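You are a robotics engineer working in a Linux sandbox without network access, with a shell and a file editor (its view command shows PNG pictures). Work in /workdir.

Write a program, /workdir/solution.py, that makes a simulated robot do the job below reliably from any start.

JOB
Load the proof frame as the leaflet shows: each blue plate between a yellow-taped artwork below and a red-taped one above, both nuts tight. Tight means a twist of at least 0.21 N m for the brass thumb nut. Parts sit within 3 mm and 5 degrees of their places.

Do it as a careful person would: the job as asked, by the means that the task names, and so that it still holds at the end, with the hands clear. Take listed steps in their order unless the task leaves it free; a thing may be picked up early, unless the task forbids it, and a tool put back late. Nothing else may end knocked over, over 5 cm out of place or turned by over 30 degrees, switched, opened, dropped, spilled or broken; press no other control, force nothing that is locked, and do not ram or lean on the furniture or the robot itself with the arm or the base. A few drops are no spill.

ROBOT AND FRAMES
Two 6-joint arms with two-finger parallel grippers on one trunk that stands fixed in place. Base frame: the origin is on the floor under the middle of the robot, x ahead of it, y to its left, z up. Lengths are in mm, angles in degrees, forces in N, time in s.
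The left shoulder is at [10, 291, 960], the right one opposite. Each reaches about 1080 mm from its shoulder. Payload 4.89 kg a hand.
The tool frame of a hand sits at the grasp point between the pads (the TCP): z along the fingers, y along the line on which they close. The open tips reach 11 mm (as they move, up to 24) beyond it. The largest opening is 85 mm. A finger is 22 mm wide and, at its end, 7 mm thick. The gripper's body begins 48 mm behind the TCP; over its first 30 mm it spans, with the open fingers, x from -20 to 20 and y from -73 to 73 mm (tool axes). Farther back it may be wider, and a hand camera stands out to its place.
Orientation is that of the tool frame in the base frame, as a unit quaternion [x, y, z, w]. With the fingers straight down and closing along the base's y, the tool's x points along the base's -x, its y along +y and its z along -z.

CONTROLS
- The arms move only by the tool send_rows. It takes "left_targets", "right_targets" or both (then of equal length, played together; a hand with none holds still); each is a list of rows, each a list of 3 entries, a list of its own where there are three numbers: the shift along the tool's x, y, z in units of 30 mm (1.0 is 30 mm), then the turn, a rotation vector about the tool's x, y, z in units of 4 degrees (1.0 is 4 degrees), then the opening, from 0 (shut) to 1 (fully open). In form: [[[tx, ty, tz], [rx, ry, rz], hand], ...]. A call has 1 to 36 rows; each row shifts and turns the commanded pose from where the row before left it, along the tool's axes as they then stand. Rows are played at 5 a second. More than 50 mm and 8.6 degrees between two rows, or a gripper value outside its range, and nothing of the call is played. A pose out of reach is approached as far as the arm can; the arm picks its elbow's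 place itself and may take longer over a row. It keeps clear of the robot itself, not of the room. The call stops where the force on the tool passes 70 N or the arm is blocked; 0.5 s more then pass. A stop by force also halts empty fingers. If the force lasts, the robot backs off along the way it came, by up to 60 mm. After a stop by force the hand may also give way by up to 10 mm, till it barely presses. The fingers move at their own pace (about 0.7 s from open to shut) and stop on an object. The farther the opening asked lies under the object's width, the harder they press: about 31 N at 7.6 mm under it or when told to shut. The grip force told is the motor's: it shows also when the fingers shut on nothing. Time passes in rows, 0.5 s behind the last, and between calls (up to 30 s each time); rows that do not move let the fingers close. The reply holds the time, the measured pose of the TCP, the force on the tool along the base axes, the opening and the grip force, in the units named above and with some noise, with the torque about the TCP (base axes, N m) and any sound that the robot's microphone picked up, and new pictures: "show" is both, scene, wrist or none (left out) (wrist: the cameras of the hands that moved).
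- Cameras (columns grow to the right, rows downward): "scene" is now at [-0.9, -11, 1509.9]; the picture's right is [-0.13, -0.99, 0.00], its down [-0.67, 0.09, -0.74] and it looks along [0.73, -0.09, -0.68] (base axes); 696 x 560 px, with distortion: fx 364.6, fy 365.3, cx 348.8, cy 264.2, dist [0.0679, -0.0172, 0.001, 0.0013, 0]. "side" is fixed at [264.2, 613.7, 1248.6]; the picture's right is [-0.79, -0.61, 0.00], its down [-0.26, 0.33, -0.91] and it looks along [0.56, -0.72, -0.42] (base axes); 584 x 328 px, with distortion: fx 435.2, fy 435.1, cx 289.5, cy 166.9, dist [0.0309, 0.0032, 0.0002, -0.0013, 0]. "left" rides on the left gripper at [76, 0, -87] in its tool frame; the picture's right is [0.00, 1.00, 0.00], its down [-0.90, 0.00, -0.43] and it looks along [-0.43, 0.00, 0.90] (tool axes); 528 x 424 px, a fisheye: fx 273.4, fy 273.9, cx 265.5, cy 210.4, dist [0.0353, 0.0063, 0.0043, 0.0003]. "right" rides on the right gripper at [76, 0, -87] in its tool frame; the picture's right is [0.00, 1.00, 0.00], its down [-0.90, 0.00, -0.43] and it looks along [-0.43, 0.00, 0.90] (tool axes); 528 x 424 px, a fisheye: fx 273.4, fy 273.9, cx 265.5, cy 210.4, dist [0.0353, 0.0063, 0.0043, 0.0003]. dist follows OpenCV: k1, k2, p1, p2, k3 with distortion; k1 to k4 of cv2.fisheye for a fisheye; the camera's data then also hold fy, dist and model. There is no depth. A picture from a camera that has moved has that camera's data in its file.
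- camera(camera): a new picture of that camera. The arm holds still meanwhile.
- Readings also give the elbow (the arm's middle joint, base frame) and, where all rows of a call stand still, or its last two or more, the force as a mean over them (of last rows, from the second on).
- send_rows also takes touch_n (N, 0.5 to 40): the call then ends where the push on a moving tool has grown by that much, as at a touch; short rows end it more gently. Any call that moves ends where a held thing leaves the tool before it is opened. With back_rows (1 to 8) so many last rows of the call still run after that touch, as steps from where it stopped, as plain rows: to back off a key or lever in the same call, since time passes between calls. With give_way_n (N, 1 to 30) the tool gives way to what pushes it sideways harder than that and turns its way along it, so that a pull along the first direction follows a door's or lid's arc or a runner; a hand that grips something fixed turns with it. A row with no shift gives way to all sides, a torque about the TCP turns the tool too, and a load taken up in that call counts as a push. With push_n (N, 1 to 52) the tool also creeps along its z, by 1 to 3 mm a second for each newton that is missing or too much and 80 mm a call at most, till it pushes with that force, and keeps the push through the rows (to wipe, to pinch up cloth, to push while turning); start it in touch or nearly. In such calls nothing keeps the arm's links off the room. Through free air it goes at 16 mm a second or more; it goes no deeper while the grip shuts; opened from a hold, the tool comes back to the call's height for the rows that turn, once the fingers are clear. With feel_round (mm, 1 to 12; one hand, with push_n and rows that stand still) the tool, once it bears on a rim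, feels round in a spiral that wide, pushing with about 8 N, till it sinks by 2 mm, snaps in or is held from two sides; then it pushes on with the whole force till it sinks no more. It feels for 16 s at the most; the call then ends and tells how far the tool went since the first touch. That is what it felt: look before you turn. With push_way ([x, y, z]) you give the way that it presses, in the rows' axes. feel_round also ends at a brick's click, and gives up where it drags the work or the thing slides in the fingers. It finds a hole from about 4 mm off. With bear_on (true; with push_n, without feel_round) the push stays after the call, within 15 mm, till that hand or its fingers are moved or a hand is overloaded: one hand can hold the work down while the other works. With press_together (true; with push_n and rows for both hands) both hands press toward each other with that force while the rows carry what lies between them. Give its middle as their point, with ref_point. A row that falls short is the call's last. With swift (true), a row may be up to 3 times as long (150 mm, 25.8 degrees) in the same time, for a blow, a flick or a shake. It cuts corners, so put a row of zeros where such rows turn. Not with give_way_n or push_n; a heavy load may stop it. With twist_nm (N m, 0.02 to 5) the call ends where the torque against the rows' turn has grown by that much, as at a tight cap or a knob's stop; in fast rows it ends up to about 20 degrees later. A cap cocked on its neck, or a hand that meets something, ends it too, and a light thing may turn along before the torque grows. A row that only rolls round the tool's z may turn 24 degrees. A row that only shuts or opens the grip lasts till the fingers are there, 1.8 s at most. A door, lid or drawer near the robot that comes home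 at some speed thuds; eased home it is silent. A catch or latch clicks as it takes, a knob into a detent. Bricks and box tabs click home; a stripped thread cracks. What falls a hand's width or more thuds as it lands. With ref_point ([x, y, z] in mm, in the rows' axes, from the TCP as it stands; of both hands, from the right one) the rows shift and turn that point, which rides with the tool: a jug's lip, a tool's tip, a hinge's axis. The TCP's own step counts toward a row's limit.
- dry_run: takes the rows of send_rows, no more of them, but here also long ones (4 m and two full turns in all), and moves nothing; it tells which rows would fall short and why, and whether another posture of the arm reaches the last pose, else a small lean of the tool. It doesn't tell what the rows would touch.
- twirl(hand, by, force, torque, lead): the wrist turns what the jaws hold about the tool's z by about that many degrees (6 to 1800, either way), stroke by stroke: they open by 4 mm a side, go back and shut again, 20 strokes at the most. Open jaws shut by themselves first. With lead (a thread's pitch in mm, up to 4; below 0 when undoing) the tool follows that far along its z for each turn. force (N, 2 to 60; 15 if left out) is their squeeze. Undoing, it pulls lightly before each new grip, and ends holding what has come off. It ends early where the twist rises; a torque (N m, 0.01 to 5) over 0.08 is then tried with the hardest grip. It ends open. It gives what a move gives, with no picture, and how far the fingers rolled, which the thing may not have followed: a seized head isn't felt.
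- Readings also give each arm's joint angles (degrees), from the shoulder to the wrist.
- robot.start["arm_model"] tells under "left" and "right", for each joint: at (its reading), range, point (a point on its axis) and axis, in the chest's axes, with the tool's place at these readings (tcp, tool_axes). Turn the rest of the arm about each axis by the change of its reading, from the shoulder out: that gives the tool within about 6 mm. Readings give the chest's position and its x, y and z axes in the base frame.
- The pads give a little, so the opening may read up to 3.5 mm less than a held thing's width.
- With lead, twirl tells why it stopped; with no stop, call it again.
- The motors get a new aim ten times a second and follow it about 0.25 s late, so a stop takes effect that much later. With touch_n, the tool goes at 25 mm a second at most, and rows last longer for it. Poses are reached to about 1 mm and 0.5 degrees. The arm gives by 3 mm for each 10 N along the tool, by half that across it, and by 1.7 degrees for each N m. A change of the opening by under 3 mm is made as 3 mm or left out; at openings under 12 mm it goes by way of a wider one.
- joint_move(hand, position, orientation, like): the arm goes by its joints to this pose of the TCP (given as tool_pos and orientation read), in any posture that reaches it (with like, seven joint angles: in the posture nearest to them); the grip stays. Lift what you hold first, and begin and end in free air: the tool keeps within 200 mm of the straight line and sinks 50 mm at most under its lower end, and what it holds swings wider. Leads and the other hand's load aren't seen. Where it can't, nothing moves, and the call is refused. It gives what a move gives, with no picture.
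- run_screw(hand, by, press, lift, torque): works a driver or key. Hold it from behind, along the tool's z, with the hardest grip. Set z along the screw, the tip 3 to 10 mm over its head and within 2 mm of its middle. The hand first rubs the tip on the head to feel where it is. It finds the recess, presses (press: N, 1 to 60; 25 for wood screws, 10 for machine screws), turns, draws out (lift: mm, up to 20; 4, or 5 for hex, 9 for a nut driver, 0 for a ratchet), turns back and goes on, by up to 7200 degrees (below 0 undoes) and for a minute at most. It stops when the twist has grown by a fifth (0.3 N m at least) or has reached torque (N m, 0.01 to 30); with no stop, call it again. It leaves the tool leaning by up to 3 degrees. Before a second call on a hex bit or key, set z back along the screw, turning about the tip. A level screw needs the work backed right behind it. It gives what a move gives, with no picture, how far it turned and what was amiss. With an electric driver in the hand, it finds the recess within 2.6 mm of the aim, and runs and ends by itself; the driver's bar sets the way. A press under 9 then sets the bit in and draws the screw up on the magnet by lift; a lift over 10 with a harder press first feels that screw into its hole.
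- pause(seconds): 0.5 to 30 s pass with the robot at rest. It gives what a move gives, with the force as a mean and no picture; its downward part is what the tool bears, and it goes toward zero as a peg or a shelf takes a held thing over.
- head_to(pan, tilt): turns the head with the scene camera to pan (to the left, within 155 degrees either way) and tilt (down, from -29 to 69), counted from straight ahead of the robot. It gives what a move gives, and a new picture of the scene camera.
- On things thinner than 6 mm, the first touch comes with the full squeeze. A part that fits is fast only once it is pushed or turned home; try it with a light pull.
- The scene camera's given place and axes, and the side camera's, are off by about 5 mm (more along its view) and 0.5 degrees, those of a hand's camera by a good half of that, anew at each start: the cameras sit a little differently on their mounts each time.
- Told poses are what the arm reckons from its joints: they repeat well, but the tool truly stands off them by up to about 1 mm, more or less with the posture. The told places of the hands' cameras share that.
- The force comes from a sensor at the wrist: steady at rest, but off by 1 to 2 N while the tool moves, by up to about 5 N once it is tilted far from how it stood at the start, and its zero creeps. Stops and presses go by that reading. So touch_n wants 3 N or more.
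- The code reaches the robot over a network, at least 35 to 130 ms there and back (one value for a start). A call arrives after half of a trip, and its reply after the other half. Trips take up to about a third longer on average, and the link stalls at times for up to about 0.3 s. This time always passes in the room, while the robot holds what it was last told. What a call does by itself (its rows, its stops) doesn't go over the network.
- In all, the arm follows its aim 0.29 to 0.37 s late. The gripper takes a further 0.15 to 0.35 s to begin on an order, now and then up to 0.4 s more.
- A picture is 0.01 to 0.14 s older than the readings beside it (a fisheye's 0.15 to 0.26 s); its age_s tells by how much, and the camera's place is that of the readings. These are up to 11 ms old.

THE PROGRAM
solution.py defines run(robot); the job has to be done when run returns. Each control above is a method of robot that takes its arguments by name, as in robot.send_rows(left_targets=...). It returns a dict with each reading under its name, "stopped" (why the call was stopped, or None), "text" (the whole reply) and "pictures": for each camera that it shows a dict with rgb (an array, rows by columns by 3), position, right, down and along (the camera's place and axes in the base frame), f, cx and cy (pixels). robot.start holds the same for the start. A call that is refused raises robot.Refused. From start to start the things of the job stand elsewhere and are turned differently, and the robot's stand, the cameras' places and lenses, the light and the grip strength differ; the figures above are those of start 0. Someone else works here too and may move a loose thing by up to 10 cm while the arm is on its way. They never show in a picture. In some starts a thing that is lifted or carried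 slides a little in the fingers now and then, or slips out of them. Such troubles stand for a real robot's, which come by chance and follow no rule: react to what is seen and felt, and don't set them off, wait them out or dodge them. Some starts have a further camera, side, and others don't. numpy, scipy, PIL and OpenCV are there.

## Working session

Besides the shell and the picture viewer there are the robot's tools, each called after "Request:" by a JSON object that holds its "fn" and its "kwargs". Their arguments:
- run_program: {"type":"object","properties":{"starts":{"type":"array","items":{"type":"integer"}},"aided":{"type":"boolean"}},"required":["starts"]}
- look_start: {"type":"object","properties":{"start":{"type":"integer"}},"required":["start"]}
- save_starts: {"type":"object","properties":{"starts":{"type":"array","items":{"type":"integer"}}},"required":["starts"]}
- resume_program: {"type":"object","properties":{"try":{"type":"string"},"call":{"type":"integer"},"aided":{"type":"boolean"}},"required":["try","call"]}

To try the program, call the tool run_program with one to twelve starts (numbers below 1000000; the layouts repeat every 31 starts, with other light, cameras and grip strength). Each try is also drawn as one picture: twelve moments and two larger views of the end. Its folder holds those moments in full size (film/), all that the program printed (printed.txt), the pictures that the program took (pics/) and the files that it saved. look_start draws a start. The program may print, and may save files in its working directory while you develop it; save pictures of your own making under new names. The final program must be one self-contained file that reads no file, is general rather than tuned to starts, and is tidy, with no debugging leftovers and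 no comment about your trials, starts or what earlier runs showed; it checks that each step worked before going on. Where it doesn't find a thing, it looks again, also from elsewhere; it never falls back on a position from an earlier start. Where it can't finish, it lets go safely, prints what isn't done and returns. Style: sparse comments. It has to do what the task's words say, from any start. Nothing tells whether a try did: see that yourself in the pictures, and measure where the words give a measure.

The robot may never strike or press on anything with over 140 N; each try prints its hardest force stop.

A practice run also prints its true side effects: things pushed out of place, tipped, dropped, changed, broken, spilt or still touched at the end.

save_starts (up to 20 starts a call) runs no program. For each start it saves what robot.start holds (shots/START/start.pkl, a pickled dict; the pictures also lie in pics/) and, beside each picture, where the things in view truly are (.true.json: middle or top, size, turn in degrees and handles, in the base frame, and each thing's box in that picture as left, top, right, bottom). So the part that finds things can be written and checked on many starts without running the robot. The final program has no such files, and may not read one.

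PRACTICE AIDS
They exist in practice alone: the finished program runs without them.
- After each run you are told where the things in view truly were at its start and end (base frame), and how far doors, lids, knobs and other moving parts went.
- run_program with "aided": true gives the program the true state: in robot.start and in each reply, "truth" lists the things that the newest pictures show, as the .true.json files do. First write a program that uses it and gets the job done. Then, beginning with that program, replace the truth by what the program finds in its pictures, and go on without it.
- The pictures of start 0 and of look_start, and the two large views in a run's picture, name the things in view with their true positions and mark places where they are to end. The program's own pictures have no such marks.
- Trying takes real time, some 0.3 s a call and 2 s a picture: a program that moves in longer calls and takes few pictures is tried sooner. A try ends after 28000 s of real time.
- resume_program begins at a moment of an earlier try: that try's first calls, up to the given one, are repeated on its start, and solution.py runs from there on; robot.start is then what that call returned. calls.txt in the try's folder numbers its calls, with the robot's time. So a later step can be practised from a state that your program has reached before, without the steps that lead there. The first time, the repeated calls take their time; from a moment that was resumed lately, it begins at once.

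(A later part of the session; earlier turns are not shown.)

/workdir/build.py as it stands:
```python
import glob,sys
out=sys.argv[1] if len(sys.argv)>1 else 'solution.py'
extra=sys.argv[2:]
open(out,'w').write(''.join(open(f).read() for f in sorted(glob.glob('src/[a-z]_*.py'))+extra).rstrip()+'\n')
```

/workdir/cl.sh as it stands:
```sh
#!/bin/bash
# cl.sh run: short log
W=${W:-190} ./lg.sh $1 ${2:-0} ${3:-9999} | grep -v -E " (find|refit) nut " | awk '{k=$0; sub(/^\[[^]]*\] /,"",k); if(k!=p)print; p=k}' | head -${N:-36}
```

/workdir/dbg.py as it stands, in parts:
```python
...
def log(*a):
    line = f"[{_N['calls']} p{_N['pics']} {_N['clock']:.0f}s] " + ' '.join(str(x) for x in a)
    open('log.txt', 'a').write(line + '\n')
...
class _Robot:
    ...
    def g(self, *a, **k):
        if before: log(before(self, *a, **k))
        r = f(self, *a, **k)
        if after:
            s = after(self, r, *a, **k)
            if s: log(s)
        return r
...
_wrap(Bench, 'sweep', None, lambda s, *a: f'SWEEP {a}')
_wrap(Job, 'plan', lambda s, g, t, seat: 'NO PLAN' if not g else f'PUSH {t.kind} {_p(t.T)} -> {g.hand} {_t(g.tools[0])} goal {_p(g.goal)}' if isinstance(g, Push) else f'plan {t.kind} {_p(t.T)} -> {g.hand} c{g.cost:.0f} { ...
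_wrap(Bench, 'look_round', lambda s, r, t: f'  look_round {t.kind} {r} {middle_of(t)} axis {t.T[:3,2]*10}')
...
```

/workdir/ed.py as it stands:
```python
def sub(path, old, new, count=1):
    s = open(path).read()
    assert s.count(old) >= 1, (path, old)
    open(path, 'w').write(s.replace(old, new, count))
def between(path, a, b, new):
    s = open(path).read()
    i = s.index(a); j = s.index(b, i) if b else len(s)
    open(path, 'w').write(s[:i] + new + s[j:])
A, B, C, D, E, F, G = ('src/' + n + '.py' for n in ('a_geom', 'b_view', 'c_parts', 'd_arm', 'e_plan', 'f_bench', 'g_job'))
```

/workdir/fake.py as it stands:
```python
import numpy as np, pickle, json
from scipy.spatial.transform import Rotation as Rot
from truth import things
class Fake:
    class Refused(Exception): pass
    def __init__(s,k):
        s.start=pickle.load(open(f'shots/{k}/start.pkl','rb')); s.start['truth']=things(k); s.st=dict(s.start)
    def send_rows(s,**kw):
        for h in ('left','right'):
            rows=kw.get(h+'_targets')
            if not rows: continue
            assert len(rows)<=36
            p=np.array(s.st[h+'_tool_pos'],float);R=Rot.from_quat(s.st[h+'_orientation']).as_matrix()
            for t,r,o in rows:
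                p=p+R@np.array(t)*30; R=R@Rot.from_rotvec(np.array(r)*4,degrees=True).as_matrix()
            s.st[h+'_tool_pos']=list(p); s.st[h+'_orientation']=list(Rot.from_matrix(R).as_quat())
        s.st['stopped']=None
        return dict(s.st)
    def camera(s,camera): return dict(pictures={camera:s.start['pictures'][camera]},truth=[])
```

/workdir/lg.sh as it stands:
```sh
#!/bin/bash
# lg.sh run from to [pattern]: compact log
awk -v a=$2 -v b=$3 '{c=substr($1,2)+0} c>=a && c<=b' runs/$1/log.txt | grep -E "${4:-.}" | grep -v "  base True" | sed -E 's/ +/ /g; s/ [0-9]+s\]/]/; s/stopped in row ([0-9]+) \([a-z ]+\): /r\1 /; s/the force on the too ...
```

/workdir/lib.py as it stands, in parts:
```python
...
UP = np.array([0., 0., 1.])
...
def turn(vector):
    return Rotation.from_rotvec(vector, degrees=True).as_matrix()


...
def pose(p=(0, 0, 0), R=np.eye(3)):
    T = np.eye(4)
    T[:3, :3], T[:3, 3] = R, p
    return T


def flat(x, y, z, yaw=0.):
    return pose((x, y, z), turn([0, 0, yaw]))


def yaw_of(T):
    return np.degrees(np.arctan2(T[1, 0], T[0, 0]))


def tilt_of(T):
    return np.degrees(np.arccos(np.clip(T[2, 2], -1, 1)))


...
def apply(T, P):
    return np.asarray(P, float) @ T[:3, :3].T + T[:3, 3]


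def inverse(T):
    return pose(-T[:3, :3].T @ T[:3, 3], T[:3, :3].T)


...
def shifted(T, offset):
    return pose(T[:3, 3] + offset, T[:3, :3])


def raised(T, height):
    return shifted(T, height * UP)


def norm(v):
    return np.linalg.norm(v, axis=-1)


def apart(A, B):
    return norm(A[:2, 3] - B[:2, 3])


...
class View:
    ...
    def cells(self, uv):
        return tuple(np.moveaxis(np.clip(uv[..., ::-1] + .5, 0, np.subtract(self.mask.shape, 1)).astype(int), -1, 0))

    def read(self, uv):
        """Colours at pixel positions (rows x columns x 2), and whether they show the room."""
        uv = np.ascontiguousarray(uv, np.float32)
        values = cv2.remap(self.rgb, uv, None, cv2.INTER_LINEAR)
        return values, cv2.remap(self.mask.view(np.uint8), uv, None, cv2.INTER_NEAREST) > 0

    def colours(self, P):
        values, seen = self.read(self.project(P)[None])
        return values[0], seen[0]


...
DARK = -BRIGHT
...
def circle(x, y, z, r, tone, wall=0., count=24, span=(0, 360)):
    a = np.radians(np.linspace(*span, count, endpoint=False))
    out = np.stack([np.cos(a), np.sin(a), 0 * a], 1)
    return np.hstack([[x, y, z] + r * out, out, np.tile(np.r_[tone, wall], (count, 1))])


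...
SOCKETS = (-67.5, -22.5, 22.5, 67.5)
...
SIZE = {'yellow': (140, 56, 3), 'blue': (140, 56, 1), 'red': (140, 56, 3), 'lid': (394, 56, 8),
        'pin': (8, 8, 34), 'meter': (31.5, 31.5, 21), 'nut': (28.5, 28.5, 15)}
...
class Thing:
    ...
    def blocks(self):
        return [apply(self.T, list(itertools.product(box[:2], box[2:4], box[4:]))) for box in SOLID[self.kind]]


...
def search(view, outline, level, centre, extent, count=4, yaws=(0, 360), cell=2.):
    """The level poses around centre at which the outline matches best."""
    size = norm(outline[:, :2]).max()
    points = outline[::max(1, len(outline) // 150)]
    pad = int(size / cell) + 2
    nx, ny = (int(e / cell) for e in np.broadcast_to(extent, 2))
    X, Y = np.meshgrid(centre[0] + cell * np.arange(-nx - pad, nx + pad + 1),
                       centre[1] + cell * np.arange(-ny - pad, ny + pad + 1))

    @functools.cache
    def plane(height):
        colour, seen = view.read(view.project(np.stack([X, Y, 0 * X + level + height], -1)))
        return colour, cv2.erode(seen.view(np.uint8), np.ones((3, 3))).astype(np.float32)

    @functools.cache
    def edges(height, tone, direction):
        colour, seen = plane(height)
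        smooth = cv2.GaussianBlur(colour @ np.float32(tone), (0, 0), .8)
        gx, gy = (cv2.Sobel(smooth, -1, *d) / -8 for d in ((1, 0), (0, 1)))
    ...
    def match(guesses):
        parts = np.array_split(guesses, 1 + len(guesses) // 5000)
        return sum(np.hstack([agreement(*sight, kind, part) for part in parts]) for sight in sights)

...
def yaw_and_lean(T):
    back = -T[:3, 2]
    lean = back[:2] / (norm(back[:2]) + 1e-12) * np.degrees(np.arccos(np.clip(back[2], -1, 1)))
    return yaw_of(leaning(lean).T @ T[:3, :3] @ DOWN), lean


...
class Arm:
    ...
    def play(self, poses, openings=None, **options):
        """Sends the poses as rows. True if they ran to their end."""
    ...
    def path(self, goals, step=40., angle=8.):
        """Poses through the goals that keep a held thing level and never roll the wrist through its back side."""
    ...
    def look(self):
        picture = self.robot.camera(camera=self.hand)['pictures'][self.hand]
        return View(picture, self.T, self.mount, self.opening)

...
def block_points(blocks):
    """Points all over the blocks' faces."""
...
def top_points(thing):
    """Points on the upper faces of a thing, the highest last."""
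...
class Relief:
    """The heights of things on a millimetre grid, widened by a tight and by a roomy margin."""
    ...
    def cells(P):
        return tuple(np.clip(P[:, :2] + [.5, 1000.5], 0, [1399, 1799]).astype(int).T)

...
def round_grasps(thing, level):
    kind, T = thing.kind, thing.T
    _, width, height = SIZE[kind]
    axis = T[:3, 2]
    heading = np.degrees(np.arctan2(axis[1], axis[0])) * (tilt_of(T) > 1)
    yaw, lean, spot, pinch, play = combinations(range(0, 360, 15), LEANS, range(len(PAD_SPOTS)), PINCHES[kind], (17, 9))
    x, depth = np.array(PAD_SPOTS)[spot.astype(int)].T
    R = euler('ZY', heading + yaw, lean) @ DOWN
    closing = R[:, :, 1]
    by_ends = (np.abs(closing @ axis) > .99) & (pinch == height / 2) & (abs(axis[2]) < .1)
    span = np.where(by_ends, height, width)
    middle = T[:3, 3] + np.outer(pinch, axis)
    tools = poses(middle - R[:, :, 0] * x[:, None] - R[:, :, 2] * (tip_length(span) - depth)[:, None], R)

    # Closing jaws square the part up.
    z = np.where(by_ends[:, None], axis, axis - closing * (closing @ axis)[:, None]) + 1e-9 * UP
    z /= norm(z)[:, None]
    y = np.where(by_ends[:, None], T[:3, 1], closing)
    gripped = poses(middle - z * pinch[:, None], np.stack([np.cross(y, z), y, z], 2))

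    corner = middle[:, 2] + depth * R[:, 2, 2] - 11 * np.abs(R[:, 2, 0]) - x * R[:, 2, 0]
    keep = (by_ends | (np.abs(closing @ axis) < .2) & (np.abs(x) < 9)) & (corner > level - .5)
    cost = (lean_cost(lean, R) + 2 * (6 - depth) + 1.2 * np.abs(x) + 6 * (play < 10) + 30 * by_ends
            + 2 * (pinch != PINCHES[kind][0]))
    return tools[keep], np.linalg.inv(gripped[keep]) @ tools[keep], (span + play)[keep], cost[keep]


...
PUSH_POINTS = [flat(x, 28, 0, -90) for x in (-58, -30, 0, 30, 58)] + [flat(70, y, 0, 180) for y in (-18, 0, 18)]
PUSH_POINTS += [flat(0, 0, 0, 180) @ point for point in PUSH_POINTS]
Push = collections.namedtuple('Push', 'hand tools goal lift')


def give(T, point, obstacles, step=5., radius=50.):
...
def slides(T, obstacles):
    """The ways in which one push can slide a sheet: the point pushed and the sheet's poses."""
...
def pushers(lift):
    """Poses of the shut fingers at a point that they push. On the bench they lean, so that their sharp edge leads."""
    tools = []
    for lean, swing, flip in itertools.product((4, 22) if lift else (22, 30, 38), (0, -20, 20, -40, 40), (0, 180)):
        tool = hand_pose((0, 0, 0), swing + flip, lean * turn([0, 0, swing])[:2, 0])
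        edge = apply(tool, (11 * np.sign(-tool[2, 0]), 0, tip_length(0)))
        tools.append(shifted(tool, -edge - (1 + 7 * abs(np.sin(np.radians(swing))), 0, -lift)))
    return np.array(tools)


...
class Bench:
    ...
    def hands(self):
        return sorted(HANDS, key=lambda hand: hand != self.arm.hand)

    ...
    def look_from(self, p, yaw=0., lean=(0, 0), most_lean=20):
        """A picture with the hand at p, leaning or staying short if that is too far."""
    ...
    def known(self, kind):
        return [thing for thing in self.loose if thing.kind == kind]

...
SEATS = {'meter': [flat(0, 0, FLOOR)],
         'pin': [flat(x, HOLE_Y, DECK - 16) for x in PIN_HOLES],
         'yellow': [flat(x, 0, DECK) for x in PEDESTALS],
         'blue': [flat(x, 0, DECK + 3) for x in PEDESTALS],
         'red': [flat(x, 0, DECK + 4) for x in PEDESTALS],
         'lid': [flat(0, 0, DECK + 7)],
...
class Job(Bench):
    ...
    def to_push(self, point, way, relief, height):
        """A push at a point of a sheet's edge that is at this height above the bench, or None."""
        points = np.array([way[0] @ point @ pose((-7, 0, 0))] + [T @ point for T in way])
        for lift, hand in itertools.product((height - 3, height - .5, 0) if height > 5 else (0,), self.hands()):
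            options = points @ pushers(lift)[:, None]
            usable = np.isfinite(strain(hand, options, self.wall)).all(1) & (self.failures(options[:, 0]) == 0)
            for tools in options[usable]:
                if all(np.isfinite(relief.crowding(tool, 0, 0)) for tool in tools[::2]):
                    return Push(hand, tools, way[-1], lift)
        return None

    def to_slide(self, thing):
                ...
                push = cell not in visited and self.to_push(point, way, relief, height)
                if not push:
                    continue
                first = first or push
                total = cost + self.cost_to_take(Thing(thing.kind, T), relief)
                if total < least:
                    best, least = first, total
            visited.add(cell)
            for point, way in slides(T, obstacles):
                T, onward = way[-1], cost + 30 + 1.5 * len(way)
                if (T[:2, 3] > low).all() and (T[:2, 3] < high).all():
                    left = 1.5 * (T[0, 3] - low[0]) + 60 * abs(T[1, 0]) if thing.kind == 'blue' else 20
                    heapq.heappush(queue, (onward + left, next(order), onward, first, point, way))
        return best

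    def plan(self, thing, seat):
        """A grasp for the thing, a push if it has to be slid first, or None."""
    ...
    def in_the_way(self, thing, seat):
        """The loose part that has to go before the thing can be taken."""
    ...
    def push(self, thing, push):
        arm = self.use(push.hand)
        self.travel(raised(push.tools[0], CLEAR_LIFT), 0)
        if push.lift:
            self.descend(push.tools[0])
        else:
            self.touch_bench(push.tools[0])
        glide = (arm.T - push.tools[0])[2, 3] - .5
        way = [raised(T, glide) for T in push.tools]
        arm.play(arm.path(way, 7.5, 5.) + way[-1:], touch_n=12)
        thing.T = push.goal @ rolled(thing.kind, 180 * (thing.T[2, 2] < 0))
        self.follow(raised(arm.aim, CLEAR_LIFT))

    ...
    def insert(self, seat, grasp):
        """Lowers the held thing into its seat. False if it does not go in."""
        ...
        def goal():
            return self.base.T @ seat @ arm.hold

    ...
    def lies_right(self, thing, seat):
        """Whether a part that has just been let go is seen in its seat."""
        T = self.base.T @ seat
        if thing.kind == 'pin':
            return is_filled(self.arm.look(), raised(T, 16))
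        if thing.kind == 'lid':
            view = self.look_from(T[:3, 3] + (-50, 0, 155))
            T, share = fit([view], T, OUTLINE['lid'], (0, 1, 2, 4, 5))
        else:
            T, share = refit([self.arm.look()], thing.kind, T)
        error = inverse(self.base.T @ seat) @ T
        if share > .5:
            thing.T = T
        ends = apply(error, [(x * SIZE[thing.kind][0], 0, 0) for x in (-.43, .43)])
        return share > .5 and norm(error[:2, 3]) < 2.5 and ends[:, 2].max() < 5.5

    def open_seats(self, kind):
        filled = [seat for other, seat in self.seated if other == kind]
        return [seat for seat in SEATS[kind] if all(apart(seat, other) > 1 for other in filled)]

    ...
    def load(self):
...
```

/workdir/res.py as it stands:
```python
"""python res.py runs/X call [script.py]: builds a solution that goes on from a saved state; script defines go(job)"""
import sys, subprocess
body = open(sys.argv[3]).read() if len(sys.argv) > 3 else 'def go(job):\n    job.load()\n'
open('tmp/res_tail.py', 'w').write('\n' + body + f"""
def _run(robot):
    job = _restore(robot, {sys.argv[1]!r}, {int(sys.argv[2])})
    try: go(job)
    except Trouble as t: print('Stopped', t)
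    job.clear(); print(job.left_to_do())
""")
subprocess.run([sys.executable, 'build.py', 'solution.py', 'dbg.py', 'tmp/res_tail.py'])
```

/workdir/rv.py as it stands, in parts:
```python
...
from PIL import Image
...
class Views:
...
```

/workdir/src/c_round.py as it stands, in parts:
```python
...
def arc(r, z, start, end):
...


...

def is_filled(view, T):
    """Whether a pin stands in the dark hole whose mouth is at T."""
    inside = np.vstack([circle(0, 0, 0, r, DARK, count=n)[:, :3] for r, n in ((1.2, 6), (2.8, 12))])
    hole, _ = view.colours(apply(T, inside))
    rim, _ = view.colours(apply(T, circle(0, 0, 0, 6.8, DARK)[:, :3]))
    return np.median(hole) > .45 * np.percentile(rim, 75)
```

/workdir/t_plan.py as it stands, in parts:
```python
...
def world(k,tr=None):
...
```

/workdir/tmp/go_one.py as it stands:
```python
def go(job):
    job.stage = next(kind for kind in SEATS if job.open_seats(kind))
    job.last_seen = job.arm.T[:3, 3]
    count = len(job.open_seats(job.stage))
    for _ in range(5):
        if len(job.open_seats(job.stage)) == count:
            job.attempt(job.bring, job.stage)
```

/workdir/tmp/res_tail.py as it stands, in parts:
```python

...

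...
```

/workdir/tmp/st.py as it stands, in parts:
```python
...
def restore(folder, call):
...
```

View /workdir/tmp/m.png

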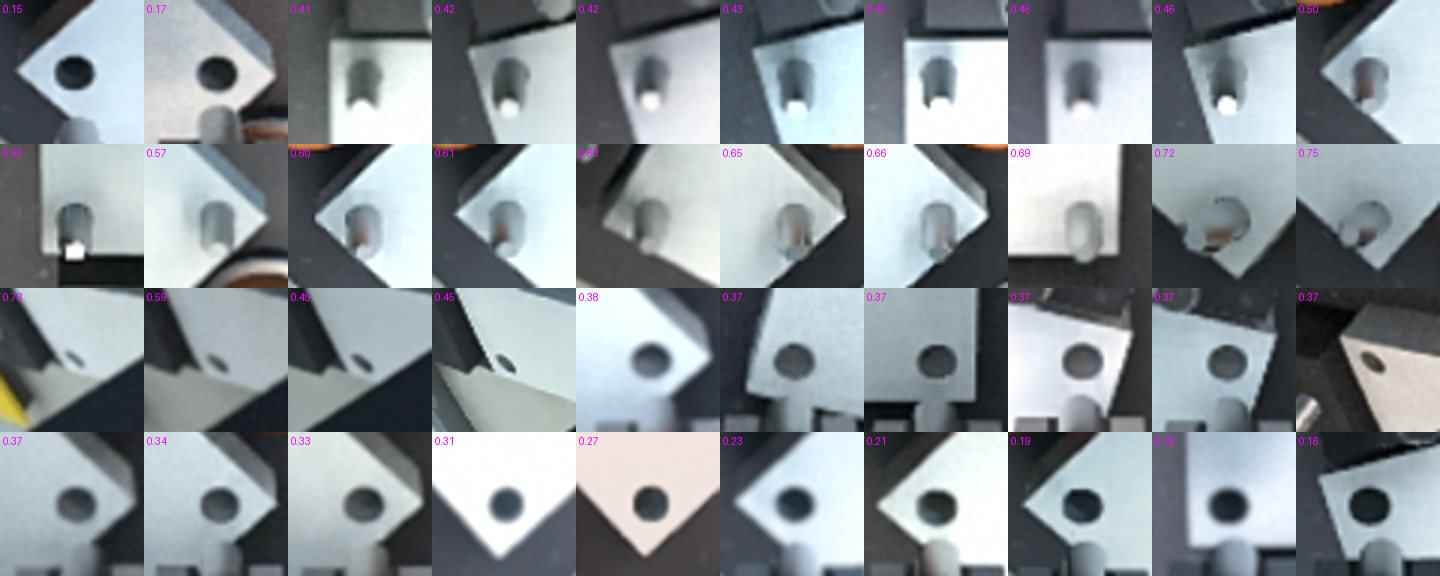

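```bash
cd /workdir && cat > tmp/holes2.py <<'E'
import sys; sys.path.insert(0,'.')
from rv import *
import re
data=pickle.load(open('tmp/holes.pkl','rb'))
Vs={r:Views(r) for r in {d[0] for d in data}}
S=[(Vs[d[0]][d[1]],d[2],d[3]) for d in data if apart(d[2],Vs[d[0]].meta[d[1]][2])<80]
H=[]
for run,V in Vs.items():
    sts=[]
    with open(run+'/states.pkl','rb') as f:
        while True:
            try: sts.append(pickle.load(f))
            except EOFError: break
    if any(w in open(run+'/log.txt').read().split('== bring yellow')[0] for w in ('TROUBLE','INJECTED')): continue
    for l in open(run+'/log.txt'):
        m=re.match(r'\[(\d+) p(\d+) .*refit holder \[([^]]*)\] y(\S+)',l)
        if not m: continue
        call,p=int(m[1]),int(m[2]); st=[s for s in sts if s['call']<=call][-1]
        T0=flat(*map(float,m[3].split()),float(m[4])); v=V[p]
        for x in SOCKETS:
            T=T0@pose((x,0,12))
            if v.colours(apply(T,circle(0,0,0,12,DARK)[:,:3]))[1].all() and apart(T,v.tool)<100:
                H.append((v,T,any(k=='pin' and apart(P,T)<5 for k,P in st['loose'])))
def old(view,T):
    inside=np.vstack([circle(0,0,0,r,DARK,count=n)[:,:3] for r,n in ((1.2,6),(2.8,12))])
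    return np.median(view.colours(apply(T,inside))[0])/np.percentile(view.colours(apply(T,circle(0,0,0,6.8,DARK)[:,:3]))[0],75)
def new(view,T,r,span,q):
    inside=np.vstack([circle(0,0,0,r,DARK,count=n)[:,:3] for r,n in ((1.2,6),(2.8,12))])
    d=T[:3,3]-view.T[:3,3]; A=flat(*T[:3,3],np.degrees(np.arctan2(d[1],d[0])))
    return np.median(view.colours(apply(T,inside))[0])/np.percentile(view.colours(apply(A,circle(0,0,0,r,DARK,count=9,span=(-span,span*1.25))[:,:3]))[0],q)
for name,D in (('deck',S),('holder',H)):
    f=np.array([d[2] for d in D]); print(name,len(D),f.sum())
    o=np.array([old(v,T) for v,T,_ in D]); print(' old',np.sort(o[f])[:6].round(2),np.sort(o[~f])[-5:].round(2))
    for r,span,q in ((5.5,30,50),(5.5,40,25),(6,30,25),(6,40,25),(6.5,30,25)):
        n=np.array([new(v,T,r,span,q) for v,T,_ in D]); print(' ',r,span,q,np.sort(n[f])[:6].round(2),np.sort(n[~f])[-5:].round(2))
E
python tmp/holes2.py
```

```text
deck 259 138
 old [0.15 0.17 0.41 0.42 0.42 0.43] [0.37 0.37 0.37 0.37 0.38]
  5.5 30 50 [0.15 0.17 0.48 0.72 0.76 0.77] [0.42 0.42 0.43 0.44 0.45]
  5.5 40 25 [0.15 0.17 0.58 0.87 0.88 0.89] [0.43 0.44 0.44 0.45 0.46]
  6 30 25 [0.16 0.17 0.53 0.76 0.83 0.85] [0.46 0.46 0.47 0.47 0.59]
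  6 40 25 [0.15 0.17 0.53 0.81 0.82 0.83] [0.45 0.45 0.46 0.46 0.52]
  6.5 30 25 [0.16 0.18 0.51 0.73 0.75 0.76] [0.47 0.48 0.52 0.52 0.57]
holder 350 225
 old [0.56 0.57 0.59 0.59 0.61 0.61] [0.37 0.37 0.37 0.38 0.39]
  5.5 30 50 [0.78 0.79 0.8  0.81 0.82 0.85] [0.38 0.39 0.39 0.4  0.4 ]
  5.5 40 25 [0.79 0.8  0.83 0.83 0.84 0.85] [0.39 0.39 0.4  0.41 0.41]
  6 30 25 [0.81 0.82 0.85 0.85 0.86 0.86] [0.38 0.38 0.38 0.39 0.4 ]
  6 40 25 [0.81 0.81 0.83 0.83 0.84 0.86] [0.38 0.38 0.38 0.39 0.4 ]
  6.5 30 25 [0.82 0.83 0.86 0.86 0.87 0.88] [0.37 0.38 0.38 0.39 0.4 ]
```

```bash
cd /workdir && python - <<'E'
from ed import *
R='src/c_round.py'
between(R, "def is_filled(view, T):", None, '''def is_filled(view, T):
    """Whether a pin stands in the dark hole whose mouth is at T. It hides the hole's bright far rim."""
    x, y, _ = T[:3, 3] - view.T[:3, 3]
    T = flat(*T[:3, 3], np.degrees(np.arctan2(y, x)))
    inside = np.vstack([circle(0, 0, 0, r, DARK, count=n)[:, :3] for r, n in ((1.2, 6), (2.8, 12))])
    hole, _ = view.colours(apply(T, inside))
    rim, _ = view.colours(apply(T, arc(5.5, 0, -40, 40) + arc(5.5, 0, -30, 30) + arc(5.5, 0, -15, 15)))
    return np.median(hole) > .56 * np.percentile(rim, 25)
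''')
sub(R, "arc(5.5, 0, -40, 40) + arc(5.5, 0, -30, 30) + arc(5.5, 0, -15, 15)", "circle(0, 0, 0, 5.5, DARK, count=9, span=(-40, 50))[:, :3]")
sub(G, """            return is_filled(self.arm.look(), raised(T, 16))
""", """            mouth = raised(T, 16)
            return is_filled(self.arm.look(), mouth) or any(
                is_filled(self.look_from(mouth[:3, 3] + 90 * UP, yaw, most_lean=30), mouth) for yaw in (0, -60, 60))
""")
sub(E, "1.2 * np.abs(x) + 6 * (play < 10)", "1.8 * np.abs(x) + 6 * (play < 10)")
E
for r in 104 108; do c=$(grep -n "== bring red" runs/059_start$r/log.txt | head -2 | tail -1 | sed -E 's/.*\[([0-9]+) .*/\1/'); echo "== $r $c"; N=22 W=215 ./cl.sh 059_start$r $c; done
```

```text
== 104 225
[225 p56] refit red [ 813.1 -374.1 772.4] y-94.2 t0.4 d [ 0.2 -0.8 0.3] [-0.4 0 -0.1] 1.0
[225 p56] lies_right red True [ 0.2 -0.8 0.3]
[225 p56] == bring red
[225 p56] PUSH red [991.6 59.1 738.7] y-91.9 t0.2 -> left [1021.6 58.1 764.6] y-2 l[-38 1.3] goal [981.6 59.4 739.1] y-91.9 t0.0
[228 p57] refit red [991.2 59.9 741.2] y-91.8 t0.2 d [-0.8 -0.4 0.6] [-0.1 0.1 0.1] 1.0
[228 p57] PUSH red [991.2 59.9 741.2] y-91.8 t0.2 -> left [969.1 -20.1 767 ] y128 l[-18.5 23.6] goal [993.3 81.9 740.9] y-101 t0.0
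[232 p57] {'touch_n': 3} [968.6, -20.8, 765.6] F [0.5, -0.9, 1.6] op 0 r9 touch
[237 p58] refit red [993.3 81.9 740.9] y-101 t0 d [0 0 0] [0 0 0] 0.0
[237 p58] find red ['[1065.9 46.3 742 ] y-97.2 t0.8 s0.77']
[237 p58] refit red [1066.8 45.7 741 ] y-97 t0.2 d [ 0.4 1 -0.9] [0.9 0.2 0.3] 1.0
[237 p58] NO PLAN
[237 p58] TROUBLE there is no safe way to take the red-taped artwork
[237 p58] RECOVER
[239 p59] find red ['[1067.2 45.4 740.7] y-96.9 t0.2 s1.00']
[239 p59] refit red [1067.2 45.4 740.7] y-96.9 t0.2 d [ 0.2 0.4 -0.3] [ 0 0 0.1] 1.0
[239 p59] == bring red
[239 p59] NO PLAN
[241 p60] refit red [1066.5 46.1 740.9] y-96.9 t0.2 d [-0.6 -0.8 0.2] [-0.1 0 -0.1] 1.0
[241 p60] NO PLAN
[241 p60] TROUBLE there is no safe way to take the red-taped artwork
[241 p60] RECOVER
[243 p61] find red ['[1067 45.3 741 ] y-96.9 t0.2 s1.00']
== 108 243
[243 p58] refit red [ 821 -369.8 772.2] y92.9 t0.4 d [ 0.6 0.2 0 ] [ 0 0.4 -0.1] 1.0
[243 p58] lies_right red True [ 0.6 0.2 0 ]
[243 p58] == bring red
[243 p58] PUSH red [1002.1 99.8 738.8] y-93.3 t0.3 -> left [1038.9 155.8 765.4] y-3 l[-30 1.7] goal [991.4 99.3 739.3] y-79.1 t0.0
[246 p59] refit red [1001.8 100.9 739.4] y-93.2 t0.1 d [-1.1 -0.3 -0.1] [-0.1 -0.1 0 ] 1.0
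[246 p59] PUSH red [1001.8 100.9 739.4] y-93.2 t0.1 -> left [1037.1 128.9 766.1] y-3 l[-30 1.7] goal [983.5 100.3 739.9] y-80.6 t0.0
[250 p59] {'touch_n': 3} [1037.7, 128.5, 766.5] F [0.6, 0.2, 1] op 0 r7 touch
[255 p60] refit red [992.4 109.3 743.1] y-80.3 t10.1 d [-7.4 10.3 3.1] [-10.1 1.1 0.5] 0.0
[262 p62] refit red [990.5 105.9 743.4] y-79.9 t12.8 d [-4.4 7.9 3.4] [-12.7 -1 0.6] 0.0
[262 p62] find red ['[1028.5 39.4 739.9] y-92.6 t0.3 s1.00']
[262 p62] refit red [1028.4 39.7 740 ] y-92.5 t0.3 d [-0.3 -0.1 0.1] [0 0.2 0.1] 1.0
[262 p62] NO PLAN
[262 p62] TROUBLE there is no safe way to take the red-taped artwork
[262 p62] RECOVER
[265 p63] find red ['[1029.2 39.6 739.3] y-92.5 t0.2 s1.00']
[265 p63] refit red [1029.2 39.6 739.2] y-92.5 t0.2 d [ 0 0.8 -0.8] [0.5 0.1 0 ] 1.0
[265 p63] == bring red
[265 p63] NO PLAN
[267 p64] refit red [1028.9 39.4 740 ] y-92.5 t0.2 d [ 0.3 -0.3 0.7] [-0.1 -0.3 0 ] 1.0
[267 p64] NO PLAN
[267 p64] TROUBLE there is no safe way to take the red-taped artwork
[267 p64] RECOVER
```

```bash
cd /workdir && sed -n 226,238p runs/059_start104/calls.txt | tr '\n' ';'; cat > solution.py <<'E'
def run(robot):
    robot.camera(camera='left')
E
```

```text
226 467.6 s send_rows;227 472.2 s send_rows;228 472.3 s camera;229 481.4 s send_rows;230 484.4 s send_rows;231 486.8 s send_rows;232 489.2 s send_rows;233 491.8 s send_rows;234 492.8 s send_rows;235 494.0 s send_rows;236 499.1 s send_rows;237 499.3 s camera;238 503.3 s send_rows;
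```

Request:
{"fn": "resume_program", "kwargs": {"try": "059_start104", "call": 232}}

```text
start 104: the program ran to its end; ended at 489 s after 1 calls; force stops 0; side effects: none; picture: runs/060_start104/film.png
truly, at the start (base frame, mm): proof frame base middle [821.0, -279.0, 771.0], turned -94.0 degrees; yellow-taped lower artwork middle [745.0, 67.0, 755.0], turned -88.0 degrees; red-taped upper artwork middle [991.0, 59.0, 741.0], turned -92.0 degrees; small blue test plate middle [820.0, 70.0, 754.0], turned -88.0 degrees; register pin middle [700.0, -73.0, 757.0], turned -90.0 degrees; register pin middle [700.0, -118.0, 757.0], turned -90.0 degrees; yellow-taped lower artwork middle [976.0, -563.0, 741.0], turned -90.0 degrees; red-taped upper artwork middle [860.0, -600.0, 755.0], turned -91.0 degrees; small blue test plate middle [673.0, -561.0, 754.0], turned -101.0 degrees; register pin middle [700.0, -163.0, 757.0], turned -90.0 degrees; register pin middle [700.0, -208.0, 757.0], turned -90.0 degrees; orange light meter middle [647.0, -332.0, 750.0], turned -5.0 degrees; clear pressure lid middle [940.0, -250.0, 758.0], turned -90.0 degrees; brass thumb nut middle [712.0, -330.0, 747.0], turned -94.0 degrees; brass thumb nut middle [668.0, -412.0, 747.0], turned 158.0 degrees
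truly, at the end (base frame, mm): proof frame base middle [821.0, -279.0, 771.0], turned -94.0 degrees; yellow-taped lower artwork middle [829.0, -184.0, 770.0], turned -94.0 degrees; red-taped upper artwork middle [1067.0, 45.0, 741.0], turned -97.0 degrees; small blue test plate middle [828.0, -184.0, 772.0], turned -94.0 degrees; register pin middle [849.0, -125.0, 770.0], turned -5.0 degrees; register pin middle [840.0, -246.0, 770.0], turned -71.0 degrees; yellow-taped lower artwork middle [813.0, -374.0, 770.0], turned -94.0 degrees; red-taped upper artwork middle [813.0, -374.0, 774.0], turned -94.0 degrees; small blue test plate middle [813.0, -374.0, 772.0], turned -94.0 degrees; register pin middle [834.0, -314.0, 770.0], turned -139.0 degrees; register pin middle [825.0, -436.0, 770.0], turned -5.0 degrees; orange light meter middle [821.0, -279.0, 763.0], turned 81.0 degrees; clear pressure lid middle [940.0, -250.0, 758.0], turned -90.0 degrees; brass thumb nut middle [712.0, -330.0, 747.0], turned -94.0 degrees; brass thumb nut middle [668.0, -412.0, 747.0], turned 158.0 degrees; proof frame leaflet middle [1086.0, -250.0, 873.0], turned -90.0 degrees
```

```bash
cd /workdir && python - <<'E'
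from ed import *
sub(E, """PUSH_POINTS += [flat(0, 0, 0, 180) @ point for point in PUSH_POINTS]
Push = collections.namedtuple('Push', 'hand tools goal lift')
""", """PUSH_POINTS += [flat(0, 0, 0, 180) @ point for point in PUSH_POINTS]
DRAG_SPOTS = list(itertools.product((0, -30, 30, -58, 58), (-16, 16)))
Push = collections.namedtuple('Push', 'hand tools goal lift presses')
""")
sub(E, """@functools.cache
def pushers(lift):""", """def drags(T, thickness, obstacles):
    \"\"\"The same for a fingertip that presses on the sheet and draws it toward the robot.\"\"\"
    def overlap(T):
        return (np.abs(apply(inverse(T), obstacles)[:, :2]) < (71, 29)).all(1).sum()

    for heading in range(100, 261, 20):
        way = (shifted(T, turn([0, 0, heading]) @ (length, 0, 0)) for length in range(0, 121, 5))
        way = list(itertools.takewhile(lambda later: overlap(later) <= overlap(T), way))
        for count, spot in itertools.product(range(4, len(way) + 1, 3), DRAG_SPOTS):
            yield flat(*spot, thickness, heading - yaw_of(T)), way[:count]


@functools.cache
def pushers(lift):""")
sub(E, "(4, 22) if lift else (22, 30, 38)", "(4, 22) if lift else (22, 30, 38, 48)")
sub(G, """        \"\"\"A push at a point of a sheet's edge that is at this height above the bench, or None.\"\"\"
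        points = np.array([way[0] @ point @ pose((-7, 0, 0))] + [T @ point for T in way])
        for lift, hand in itertools.product((height - 3, height - .5, 0) if height > 5 else (0,), self.hands()):
""", """        \"\"\"A push at a point on a sheet, or at one of its edge that is at this height above the bench, or None.\"\"\"
        presses = point[2, 3] > 0
        points = np.array([way[0] @ point @ pose((0 if presses else -7, 0, 0))] + [T @ point for T in way])
        lifts = (height - 3, height - .5, 0) if height > 5 and not presses else (0,)
        for lift, hand in itertools.product(lifts, self.hands()):
""")
sub(G, "return Push(hand, tools, way[-1], lift)", "return Push(hand, tools, way[-1], lift, presses)")
sub(G, """            for point, way in slides(T, obstacles):
                T, onward = way[-1], cost + 30 + 1.5 * len(way)
""", """            moves = list(slides(T, obstacles))
            if not first and tilt_of(lying) < 3:
                moves += drags(T, SIZE[thing.kind][2], obstacles)
            for point, way in moves:
                T, onward = way[-1], cost + 30 + 1.5 * len(way) + 60 * (point[2, 3] > 0)
""")
sub(G, """        arm.play(arm.path(way, 7.5, 5.) + way[-1:], touch_n=12)
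""", """        options = {'push_n': 4, 'push_way': list(-arm.aim[2, :3])} if push.presses else {'touch_n': 12}
        arm.play(arm.path(way, 7.5, 5.) + way[-1:], **options)
""")
E
sed -i "s/f'PUSH {t.kind}/f'PUSH{\"-DRAG\" * bool(g.presses)} {t.kind}/" dbg.py
python build.py lib.py; cat > tmp/t_far.py <<'E'
import sys; sys.path.insert(0,'.'); sys.path.insert(0,'tmp')
from st import *
import time
np.set_printoptions(precision=0,suppress=True)
def sim(j,thing):
    out=[]; j.stage=thing.kind; j.wanted=thing
    for _ in range(7):
        t0=time.time(); g=j.plan(thing,j.open_seats(thing.kind)[0]); dt=f'{time.time()-t0:.0f}s'
        if not g: return out+['NONE '+dt]
        if isinstance(g,Grasp): return out+[f'grasp {g.hand[0]} c{g.cost:.0f}']
        out.append(f"{'drag' if g.presses else 'push'}{g.hand[0]} l{norm(yaw_and_lean(g.tools[0])[1]):.0f} ->{g.goal[:2,3]} {yaw_of(g.goal):.0f} {dt}"); thing.T=g.goal
    return out+['LOOP']
if __name__=='__main__':
  for run,call in (('059_start104',239),('059_start108',265)):
    j=restore(run,call); print(run,sim(j,j.known('red')[0]))
E
python tmp/t_far.py
```

```text
059_start104 ['dragl l38 ->[1030.  110.] -97 11s', 'pushl l38 ->[1001.  105.] -57 1s', 'grasp l c57']
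059_start108 ['dragl l38 ->[1022.   53.] -92 11s', 'pushl l38 ->[1005.   50.] -70 1s', 'grasp l c74']
```

```bash
cd /workdir && python res.py runs/059_start104 239 tmp/go_one.py
```

```text
(no output)
```

Request:
{"fn": "resume_program", "kwargs": {"try": "059_start104", "call": 239}}

```text
start 104: the program ran to its end; ended at 649 s after 57 calls; force stops 0; side effects: none; picture: runs/061_start104/film.png
truly, at the start (base frame, mm): proof frame base middle [821.0, -279.0, 771.0], turned -94.0 degrees; yellow-taped lower artwork middle [745.0, 67.0, 755.0], turned -88.0 degrees; red-taped upper artwork middle [991.0, 59.0, 741.0], turned -92.0 degrees; small blue test plate middle [820.0, 70.0, 754.0], turned -88.0 degrees; register pin middle [700.0, -73.0, 757.0], turned -90.0 degrees; register pin middle [700.0, -118.0, 757.0], turned -90.0 degrees; yellow-taped lower artwork middle [976.0, -563.0, 741.0], turned -90.0 degrees; red-taped upper artwork middle [860.0, -600.0, 755.0], turned -91.0 degrees; small blue test plate middle [673.0, -561.0, 754.0], turned -101.0 degrees; register pin middle [700.0, -163.0, 757.0], turned -90.0 degrees; register pin middle [700.0, -208.0, 757.0], turned -90.0 degrees; orange light meter middle [647.0, -332.0, 750.0], turned -5.0 degrees; clear pressure lid middle [940.0, -250.0, 758.0], turned -90.0 degrees; brass thumb nut middle [712.0, -330.0, 747.0], turned -94.0 degrees; brass thumb nut middle [668.0, -412.0, 747.0], turned 158.0 degrees
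truly, at the end (base frame, mm): proof frame base middle [821.0, -279.0, 771.0], turned -94.0 degrees; red-taped upper artwork middle [828.0, -184.0, 774.0], turned -94.0 degrees; small blue test plate middle [828.0, -184.0, 772.0], turned -94.0 degrees; register pin middle [848.0, -125.0, 770.0], turned -5.0 degrees; register pin middle [840.0, -246.0, 770.0], turned -71.0 degrees; yellow-taped lower artwork middle [813.0, -374.0, 770.0], turned -94.0 degrees; red-taped upper artwork middle [813.0, -374.0, 774.0], turned -94.0 degrees; small blue test plate middle [813.0, -374.0, 772.0], turned -94.0 degrees; register pin middle [834.0, -314.0, 770.0], turned -139.0 degrees; register pin middle [825.0, -436.0, 770.0], turned -5.0 degrees; orange light meter middle [821.0, -279.0, 763.0], turned 81.0 degrees; clear pressure lid middle [940.0, -250.0, 758.0], turned -90.0 degrees; brass thumb nut middle [712.0, -330.0, 747.0], turned -94.0 degrees; brass thumb nut middle [668.0, -412.0, 747.0], turned 158.0 degrees; red mesh tin middle [755.0, 590.0, 749.0], turned -90.0 degrees; brown sample box right front ear middle [727.0, 697.0, 741.0], turned to -0.0 degrees (shut 90.0, open 0.0)
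truly, parts that move: brown sample box right front ear turns from 90 (shut) to 0 (open) degrees: -0 at the start, -0 to -0 on the way, -0 at the end
['1 x lid', '2 x thumb nut', 'tightening 2 x thumb nut']
```

```bash
cd /workdir && N=30 W=200 ./cl.sh 061_start104
```

```text
[241 p2] == bring red
[241 p2] PUSH-DRAG red [1067.2 45.4 740.7] y-96.9 t0.2 -> left [1055.4 102.2 769.4] y-20 l[-35.7 13 ] goal [1029.7 110.4 740.9] y-96.9 t0.0
[243 p3] refit red [1066.7 46.1 740.9] y-97 t0.1 d [-0.6 -0.6 0.2] [0 0.1 -0.1] 1.0
[243 p3] PUSH-DRAG red [1066.7 46.1 740.9] y-97 t0.1 -> left [1055 102.9 769.4] y-20 l[-35.7 13 ] goal [1029.2 111 740.9] y-97 t0.0
[247 p3] {'touch_n': 3} [1055.1, 103.4, 768.1] F [-0.6, -0.4, 1.7] op 0 r9 touch
[252 p4] refit red [1028.8 109.9 740.8] y-96.8 t0.1 d [ 1.2 -0.3 -0.1] [-0.1 -0.1 0.1] 1.0
[252 p4] PUSH red [1028.8 109.9 740.8] y-96.8 t0.1 -> left [1065.5 163.9 766.4] y-7 l[-37.7 4.5] goal [1000.1 104.1 740.9] y-57.2 t0.0
[256 p4] {'touch_n': 3} [1066, 164.4, 765.1] F [0.3, -0.2, 1.2] op 0 r9 touch
[261 p5] refit red [996.9 98.1 741 ] y-61.2 t0.3 d [ 3.3 -6 0.1] [-0.2 -0.2 -4 ] 0.99
[261 p5] plan red [996.9 98.1 741 ] y-61.2 t0.3 -> left c57 [993.8 103.6 763.5] y119 l[-12.1 21.9] o70 hold[-6.2 -0.1 22.5] goal [909.7 84.9 754.9] y-90.1 t0 end [909.6 91.2 777.4] y90 l[-0.2 24.8]
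[265 p5] {'touch_n': 3} [994.7, 102.3, 758.9] F [-0.6, -0.3, 1.6] op 70.4 r10 touch
[270 p6] refit red [996.2 99 770.6] y-61 t0.3 d [-0.7 -0.2 -0.1] [ 0.6 0.2 -0.1] 1.0
[270 p6] took red op 56 hold [-5 0.3 21.4]
[270 p6] SET ASIDE
[272 p6] {'touch_n': 4} [909.5, 89.5, 776.3] F [-0.3, -0.5, 1.3] op 56 r21 touch
[274 p6] == bring red
[274 p6] plan red [909.7 84.9 754.9] y-90.1 t0 -> left c54 [909.7 89.1 771.6] y90 l[ 0 30] o70 hold[-4.1 0 16.6] goal [ 827.3 -184.5 773.9] y-94.1 t0 end [ 827.6 -180.4 790.6] y86 l[ 2.1 29.9]
[278 p7] refit red [909.7 84.6 755 ] y-90 t0.7 d [0.3 0 0 ] [0.7 0.1 0.1] 1.0
[278 p7] plan red [909.7 84.6 755 ] y-90 t0.7 -> left c58 [909.7 96.1 771.3] y90 l[0 30] o70 hold[-11.5 0.2 16.3] goal [ 827.3 -184.5 773.9] y-94.1 t0 end [ 828.3 -173 790.2] y86 l[ 2.8 30 ]
[286 p8] refit red [909.7 84.1 784.4] y-90 t0.9 d [ 0.6 -0.2 -0.1] [ 0.3 -0.6 -0.1] 0.99
[286 p8] took red op 56 hold [-11.6 0.4 16.6]
[290 p9] refit red [ 826 -184.4 809.2] y-94 t0.4 d [ 0 0 -0.1] [0 -0.1 0.1] 0.99
[290 p9] refit red [ 826 -184.4 809.2] y-94 t0.4 d [ 0 0 -0.1] [-0.1 -0.1 0.1] 0.99
[292 p9] {'touch_n': 4.5} [829.5, -170.3, 793.9] F [0.6, -0.3, 1.4] op 56 r16 touch
[292 p9] insert True err [-2.7 0.8 3.3] [ 0.3 -0.2 -0.5]
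[295 p10] refit red [ 828.7 -182.5 774 ] y-94.2 t1.1 d [-0.1 0.3 0 ] [1 0.2 0.1] 1.0
[295 p10] lies_right red True [-0.1 0.3 0 ]
[296 p10] end 186 cpu 32
```

```bash
cd /workdir; cp -r src old/src_v7; cat > tmp/moved.py <<'E'
import sys; sys.path.insert(0,'.')
import glob,re,numpy as np
for run in sorted(sum((glob.glob(f'runs/0{k}_start*') for k in (16,17,22,24,34,35,55,59)),[])):
    L=open(run+'/log.txt').read().split('\n')
    sv=[l for l in L if ' survey ' in l]
    if not sv: continue
    things=[(m[1],np.array(m[2].split(),float),float(m[3])) for m in re.finditer(r'(\w+) \[([^]]*)\] y(\S+?)[ ;]',sv[0]+' ')]
    took=set(); last={}; out=[]
    for l in L:
        m=re.search(r'== bring (\w+)',l)
        if m: first=True
        if 'INJECTED' in l or 'left the tool' in l or 'slipped' in l:
            took.add(cur)
        m=re.search(r'\] (?:plan|PUSH\S*) (\w+) \[([^]]*)\] y(\S+) t(\S+)',l)
        if m:
            cur=m[1]; p=np.array(m[2].split(),float)
            if cur=='pin' or cur in took: continue
            c=[(np.linalg.norm(p[:2]-q[:2]),q,y) for k,q,y in things if k==cur]
            if c:
                d,q,y=min(c,key=lambda f:f[0])
                if d>12: out.append(f'{cur} {q.round().astype(int)} y{y:.0f} -> {p.round().astype(int)} y{float(m[3]):.0f} t{float(m[4]):.0f} d{d:.0f}'); took.add(cur)
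        if 'SET ASIDE' in l or "{'touch_n': 3}" in l: took.add(cur)
    if out: print(run[5:],*out,sep=' | ')
E
python tmp/moved.py; grep -l "base False" runs/0{16,17,22,24,34,35,55,59}_*/log.txt
```

```text
016_start1 | meter [649 -81 740] y0 -> [ 661 -108  739] y0 t0 d29
017_start4 | blue [ 646 -399  798] y-0 -> [ 804 -243  788] y-85 t3 d223
017_start6 | blue [ 741 -551  753] y-92 -> [ 728 -552  771] y-92 t8 d13 | nut [ 725 -380  740] y0 -> [ 772 -300  740] y0 t0 d92
022_start3 | meter [661 -18 740] y0 -> [664  50 738] y0 t0 d68
022_start4 | nut [ 658 -300  741] y0 -> [ 664 -221  739] y0 t0 d80
022_start7 | nut [ 708 -196  740] y0 -> [ 704 -245  741] y0 t0 d49
024_start1 | nut [ 707 -356  739] y0 -> [ 674 -279  739] y0 t0 d84
024_start10 | nut [ 719 -201  740] y0 -> [ 704 -271  740] y0 t0 d71
024_start8 | nut [ 681 -168  740] y0 -> [ 672 -260  740] y0 t0 d93
034_start6 | meter [ 769 -236  740] y0 -> [ 695 -182  739] y0 t0 d92
035_start33 | meter [ 736 -111  741] y0 -> [758 -30 740] y0 t0 d83 | nut [ 669 -157  741] y0 -> [ 735 -201  740] y0 t0 d79
055_start69 | red [959 202 750] y-91 -> [1010  180  740] y-90 t0 d56 | nut [ 706 -196  740] y0 -> [ 704 -246  739] y0 t0 d50
059_start100 | red [958 202 749] y-91 -> [975 202 739] y-92 t1 d17 | nut [ 705 -196  739] y0 -> [ 704 -246  739] y0 t0 d50
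059_start98 | nut [ 690 -223  741] y0 -> [ 689 -316  740] y0 t0 d93
059_start99 | nut [ 725 -380  740] y0 -> [ 772 -300  739] y0 t0 d92
runs/016_start1/log.txt
runs/017_start6/log.txt
runs/022_start15/log.txt
runs/022_start4/log.txt
runs/022_start7/log.txt
runs/024_start1/log.txt
runs/024_start10/log.txt
runs/024_start5/log.txt
runs/024_start8/log.txt
runs/034_start0/log.txt
runs/034_start13/log.txt
runs/034_start14/log.txt
runs/035_start44/log.txt
runs/035_start5/log.txt
runs/055_start63/log.txt
runs/055_start69/log.txt
runs/055_start72/log.txt
runs/055_start74/log.txt
runs/055_start76/log.txt
runs/059_start100/log.txt
runs/059_start93/log.txt
runs/059_start98/log.txt
runs/059_start99/log.txt
```

```bash
cd /workdir && python build.py lib.py && cat > tmp/cover.py <<'E'
import sys; sys.path.insert(0,'.'); sys.path.insert(0,'tmp')
from t_plan import *
np.set_printoptions(precision=0,suppress=True)
def free(j,thing):
    P=block_points(thing.blocks())
    if P[:,0].min()<j.front+5 or P[:,1].min()<j.wall-215 or P[:,0].max()>j.front+600: return False
    r=Relief([t for t in j.things() if t is not thing and t.kind!='leaflet'],740,0,3)
    if r.tight[r.cells(np.vstack(top_points(thing)))].max()>740: return False
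    return not ((P[:,0]>j.front+355)&(np.abs(P[:,1]-(j.wall+265))<220)).any()
def stage(j,kind):
    for k in SEATS:
        if k==kind: break
        j.seated+=[(k,s) for s in SEATS[k]]; j.loose=[t for t in j.loose if t.kind!=k]
    j.stage=kind
def run(j,thing):
    out=[]; j.wanted=thing; want=thing; seat=max(j.open_seats(thing.kind),key=lambda s:(j.base.T@s)[1,3]*np.sign((thing.T-j.base.T)[1,3]))
    for _ in range(14):
        s=seat if thing is want else j.open_seats(thing.kind)[0]
        g=j.plan(thing,s)
        if not g:
            try: thing=j.in_the_way(thing,s); out.append('clear:'+thing.kind); continue
            except Trouble:
                if 'm0' in out: return False,out
                out.append('m0'); continue
        j.arm=j.arms[g.hand]
        if isinstance(g,Push): out.append(('drag' if g.presses else 'push')+f'{g.goal[:2,3]}'); thing.T=g.goal
        elif thing is want and apart(g.goal,j.base.T@seat)<1: return True,out
        else: out.append('relay'); thing.T=g.goal; thing=want
    return False,out
def case(mode,seed):
    rng=np.random.default_rng(seed); k=int(rng.integers(16)); j=world(k)
    if rng.random()<.25: j.base.T=j.base.T@flat(0,0,0,180)
    kind=rng.choice({'art':['yellow','red'],'round':['meter','nut'],'blue':['blue']}[mode]); stage(j,kind)
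    thing=j.known(kind)[rng.integers(len(j.known(kind)))]; T0=thing.T
    if mode=='art':
        side=np.sign(T0[1,3]-j.base.T[1,3]); T0=flat(j.front+315+rng.uniform(35,85),j.wall+265+335*side+rng.uniform(-35,35),740,-90+rng.uniform(-30,30))
    for _ in range(300):
        a=rng.uniform(0,2*np.pi); d=rng.uniform(30,100 if mode!='blue' else 150)
        thing.T=flat(T0[0,3]+d*np.cos(a),T0[1,3]+d*np.sin(a),740,yaw_of(T0)+rng.uniform(-15,15))
        if free(j,thing): return k,j,thing
    return k,j,None
if __name__=='__main__':
    mode=sys.argv[1]
    for seed in (range(int(sys.argv[2]),int(sys.argv[3])) if sys.argv[2]!='-' else map(int,sys.argv[3:])):
        k,j,thing=case(mode,seed)
        if thing is None: continue
        d=f'{seed} L{k} lid{j.front+315:.0f},{j.wall+265:.0f} {thing.kind} {thing.T[:2,3]} y{yaw_of(thing.T):.0f}'; t0=time.time(); ok,out=run(j,thing)
        print('OK  ' if ok else 'FAIL',d,' '.join(out),f'{time.time()-t0:.0f}s',flush=True)
E
(timeout 560 python tmp/cover.py art 0 60 > tmp/cov_art.txt 2>&1 &) ; timeout 560 python tmp/cover.py round 0 150 > tmp/cov_round.txt 2>&1; sleep 5; for f in art round; do cut -c1-4 tmp/cov_$f.txt | sort | uniq -c; grep -v ^OK tmp/cov_$f.txt | cut -c1-170 | head -20; done
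```

```text
      2 FAIL
     13 OK  
FAIL 8 L11 lid940,-250 yellow [1106.  142.] y-90 m0 2s
FAIL 9 L6 lid990,-200 red [1124. -592.] y-79 m0 3s
    150 OK  
```

```bash
cd /workdir && sleep 420; cut -c1-4 tmp/cov_art.txt | sort | uniq -c; grep -v ^OK tmp/cov_art.txt | cut -c1-170; awk '{t=$NF+0; if(t>25) print}' tmp/cov_art.txt | cut -c1-200 | head
```

```text
      2 FAIL
     54 OK  
FAIL 8 L11 lid940,-250 yellow [1106.  142.] y-90 m0 2s
FAIL 9 L6 lid990,-200 red [1124. -592.] y-79 m0 3s
OK   12 L9 lid990,-100 yellow [1053.  201.] y-105 drag[1043.  260.] push[1024.  263.] push[1014.  324.] relay 40s
OK   37 L2 lid940,-100 red [1044. -452.] y-102 push[1050. -427.] push[1040. -425.] push[1011. -423.] push[ 993. -428.] relay 43s
OK   51 L6 lid990,-200 red [1064. -591.] y-109 drag[1042. -552.] push[1045. -543.] push[1041. -542.] push[1045. -507.] push[1041. -507.] push[1037. -507.] push[1033. -508.] push[1025. -485.] 78s
```

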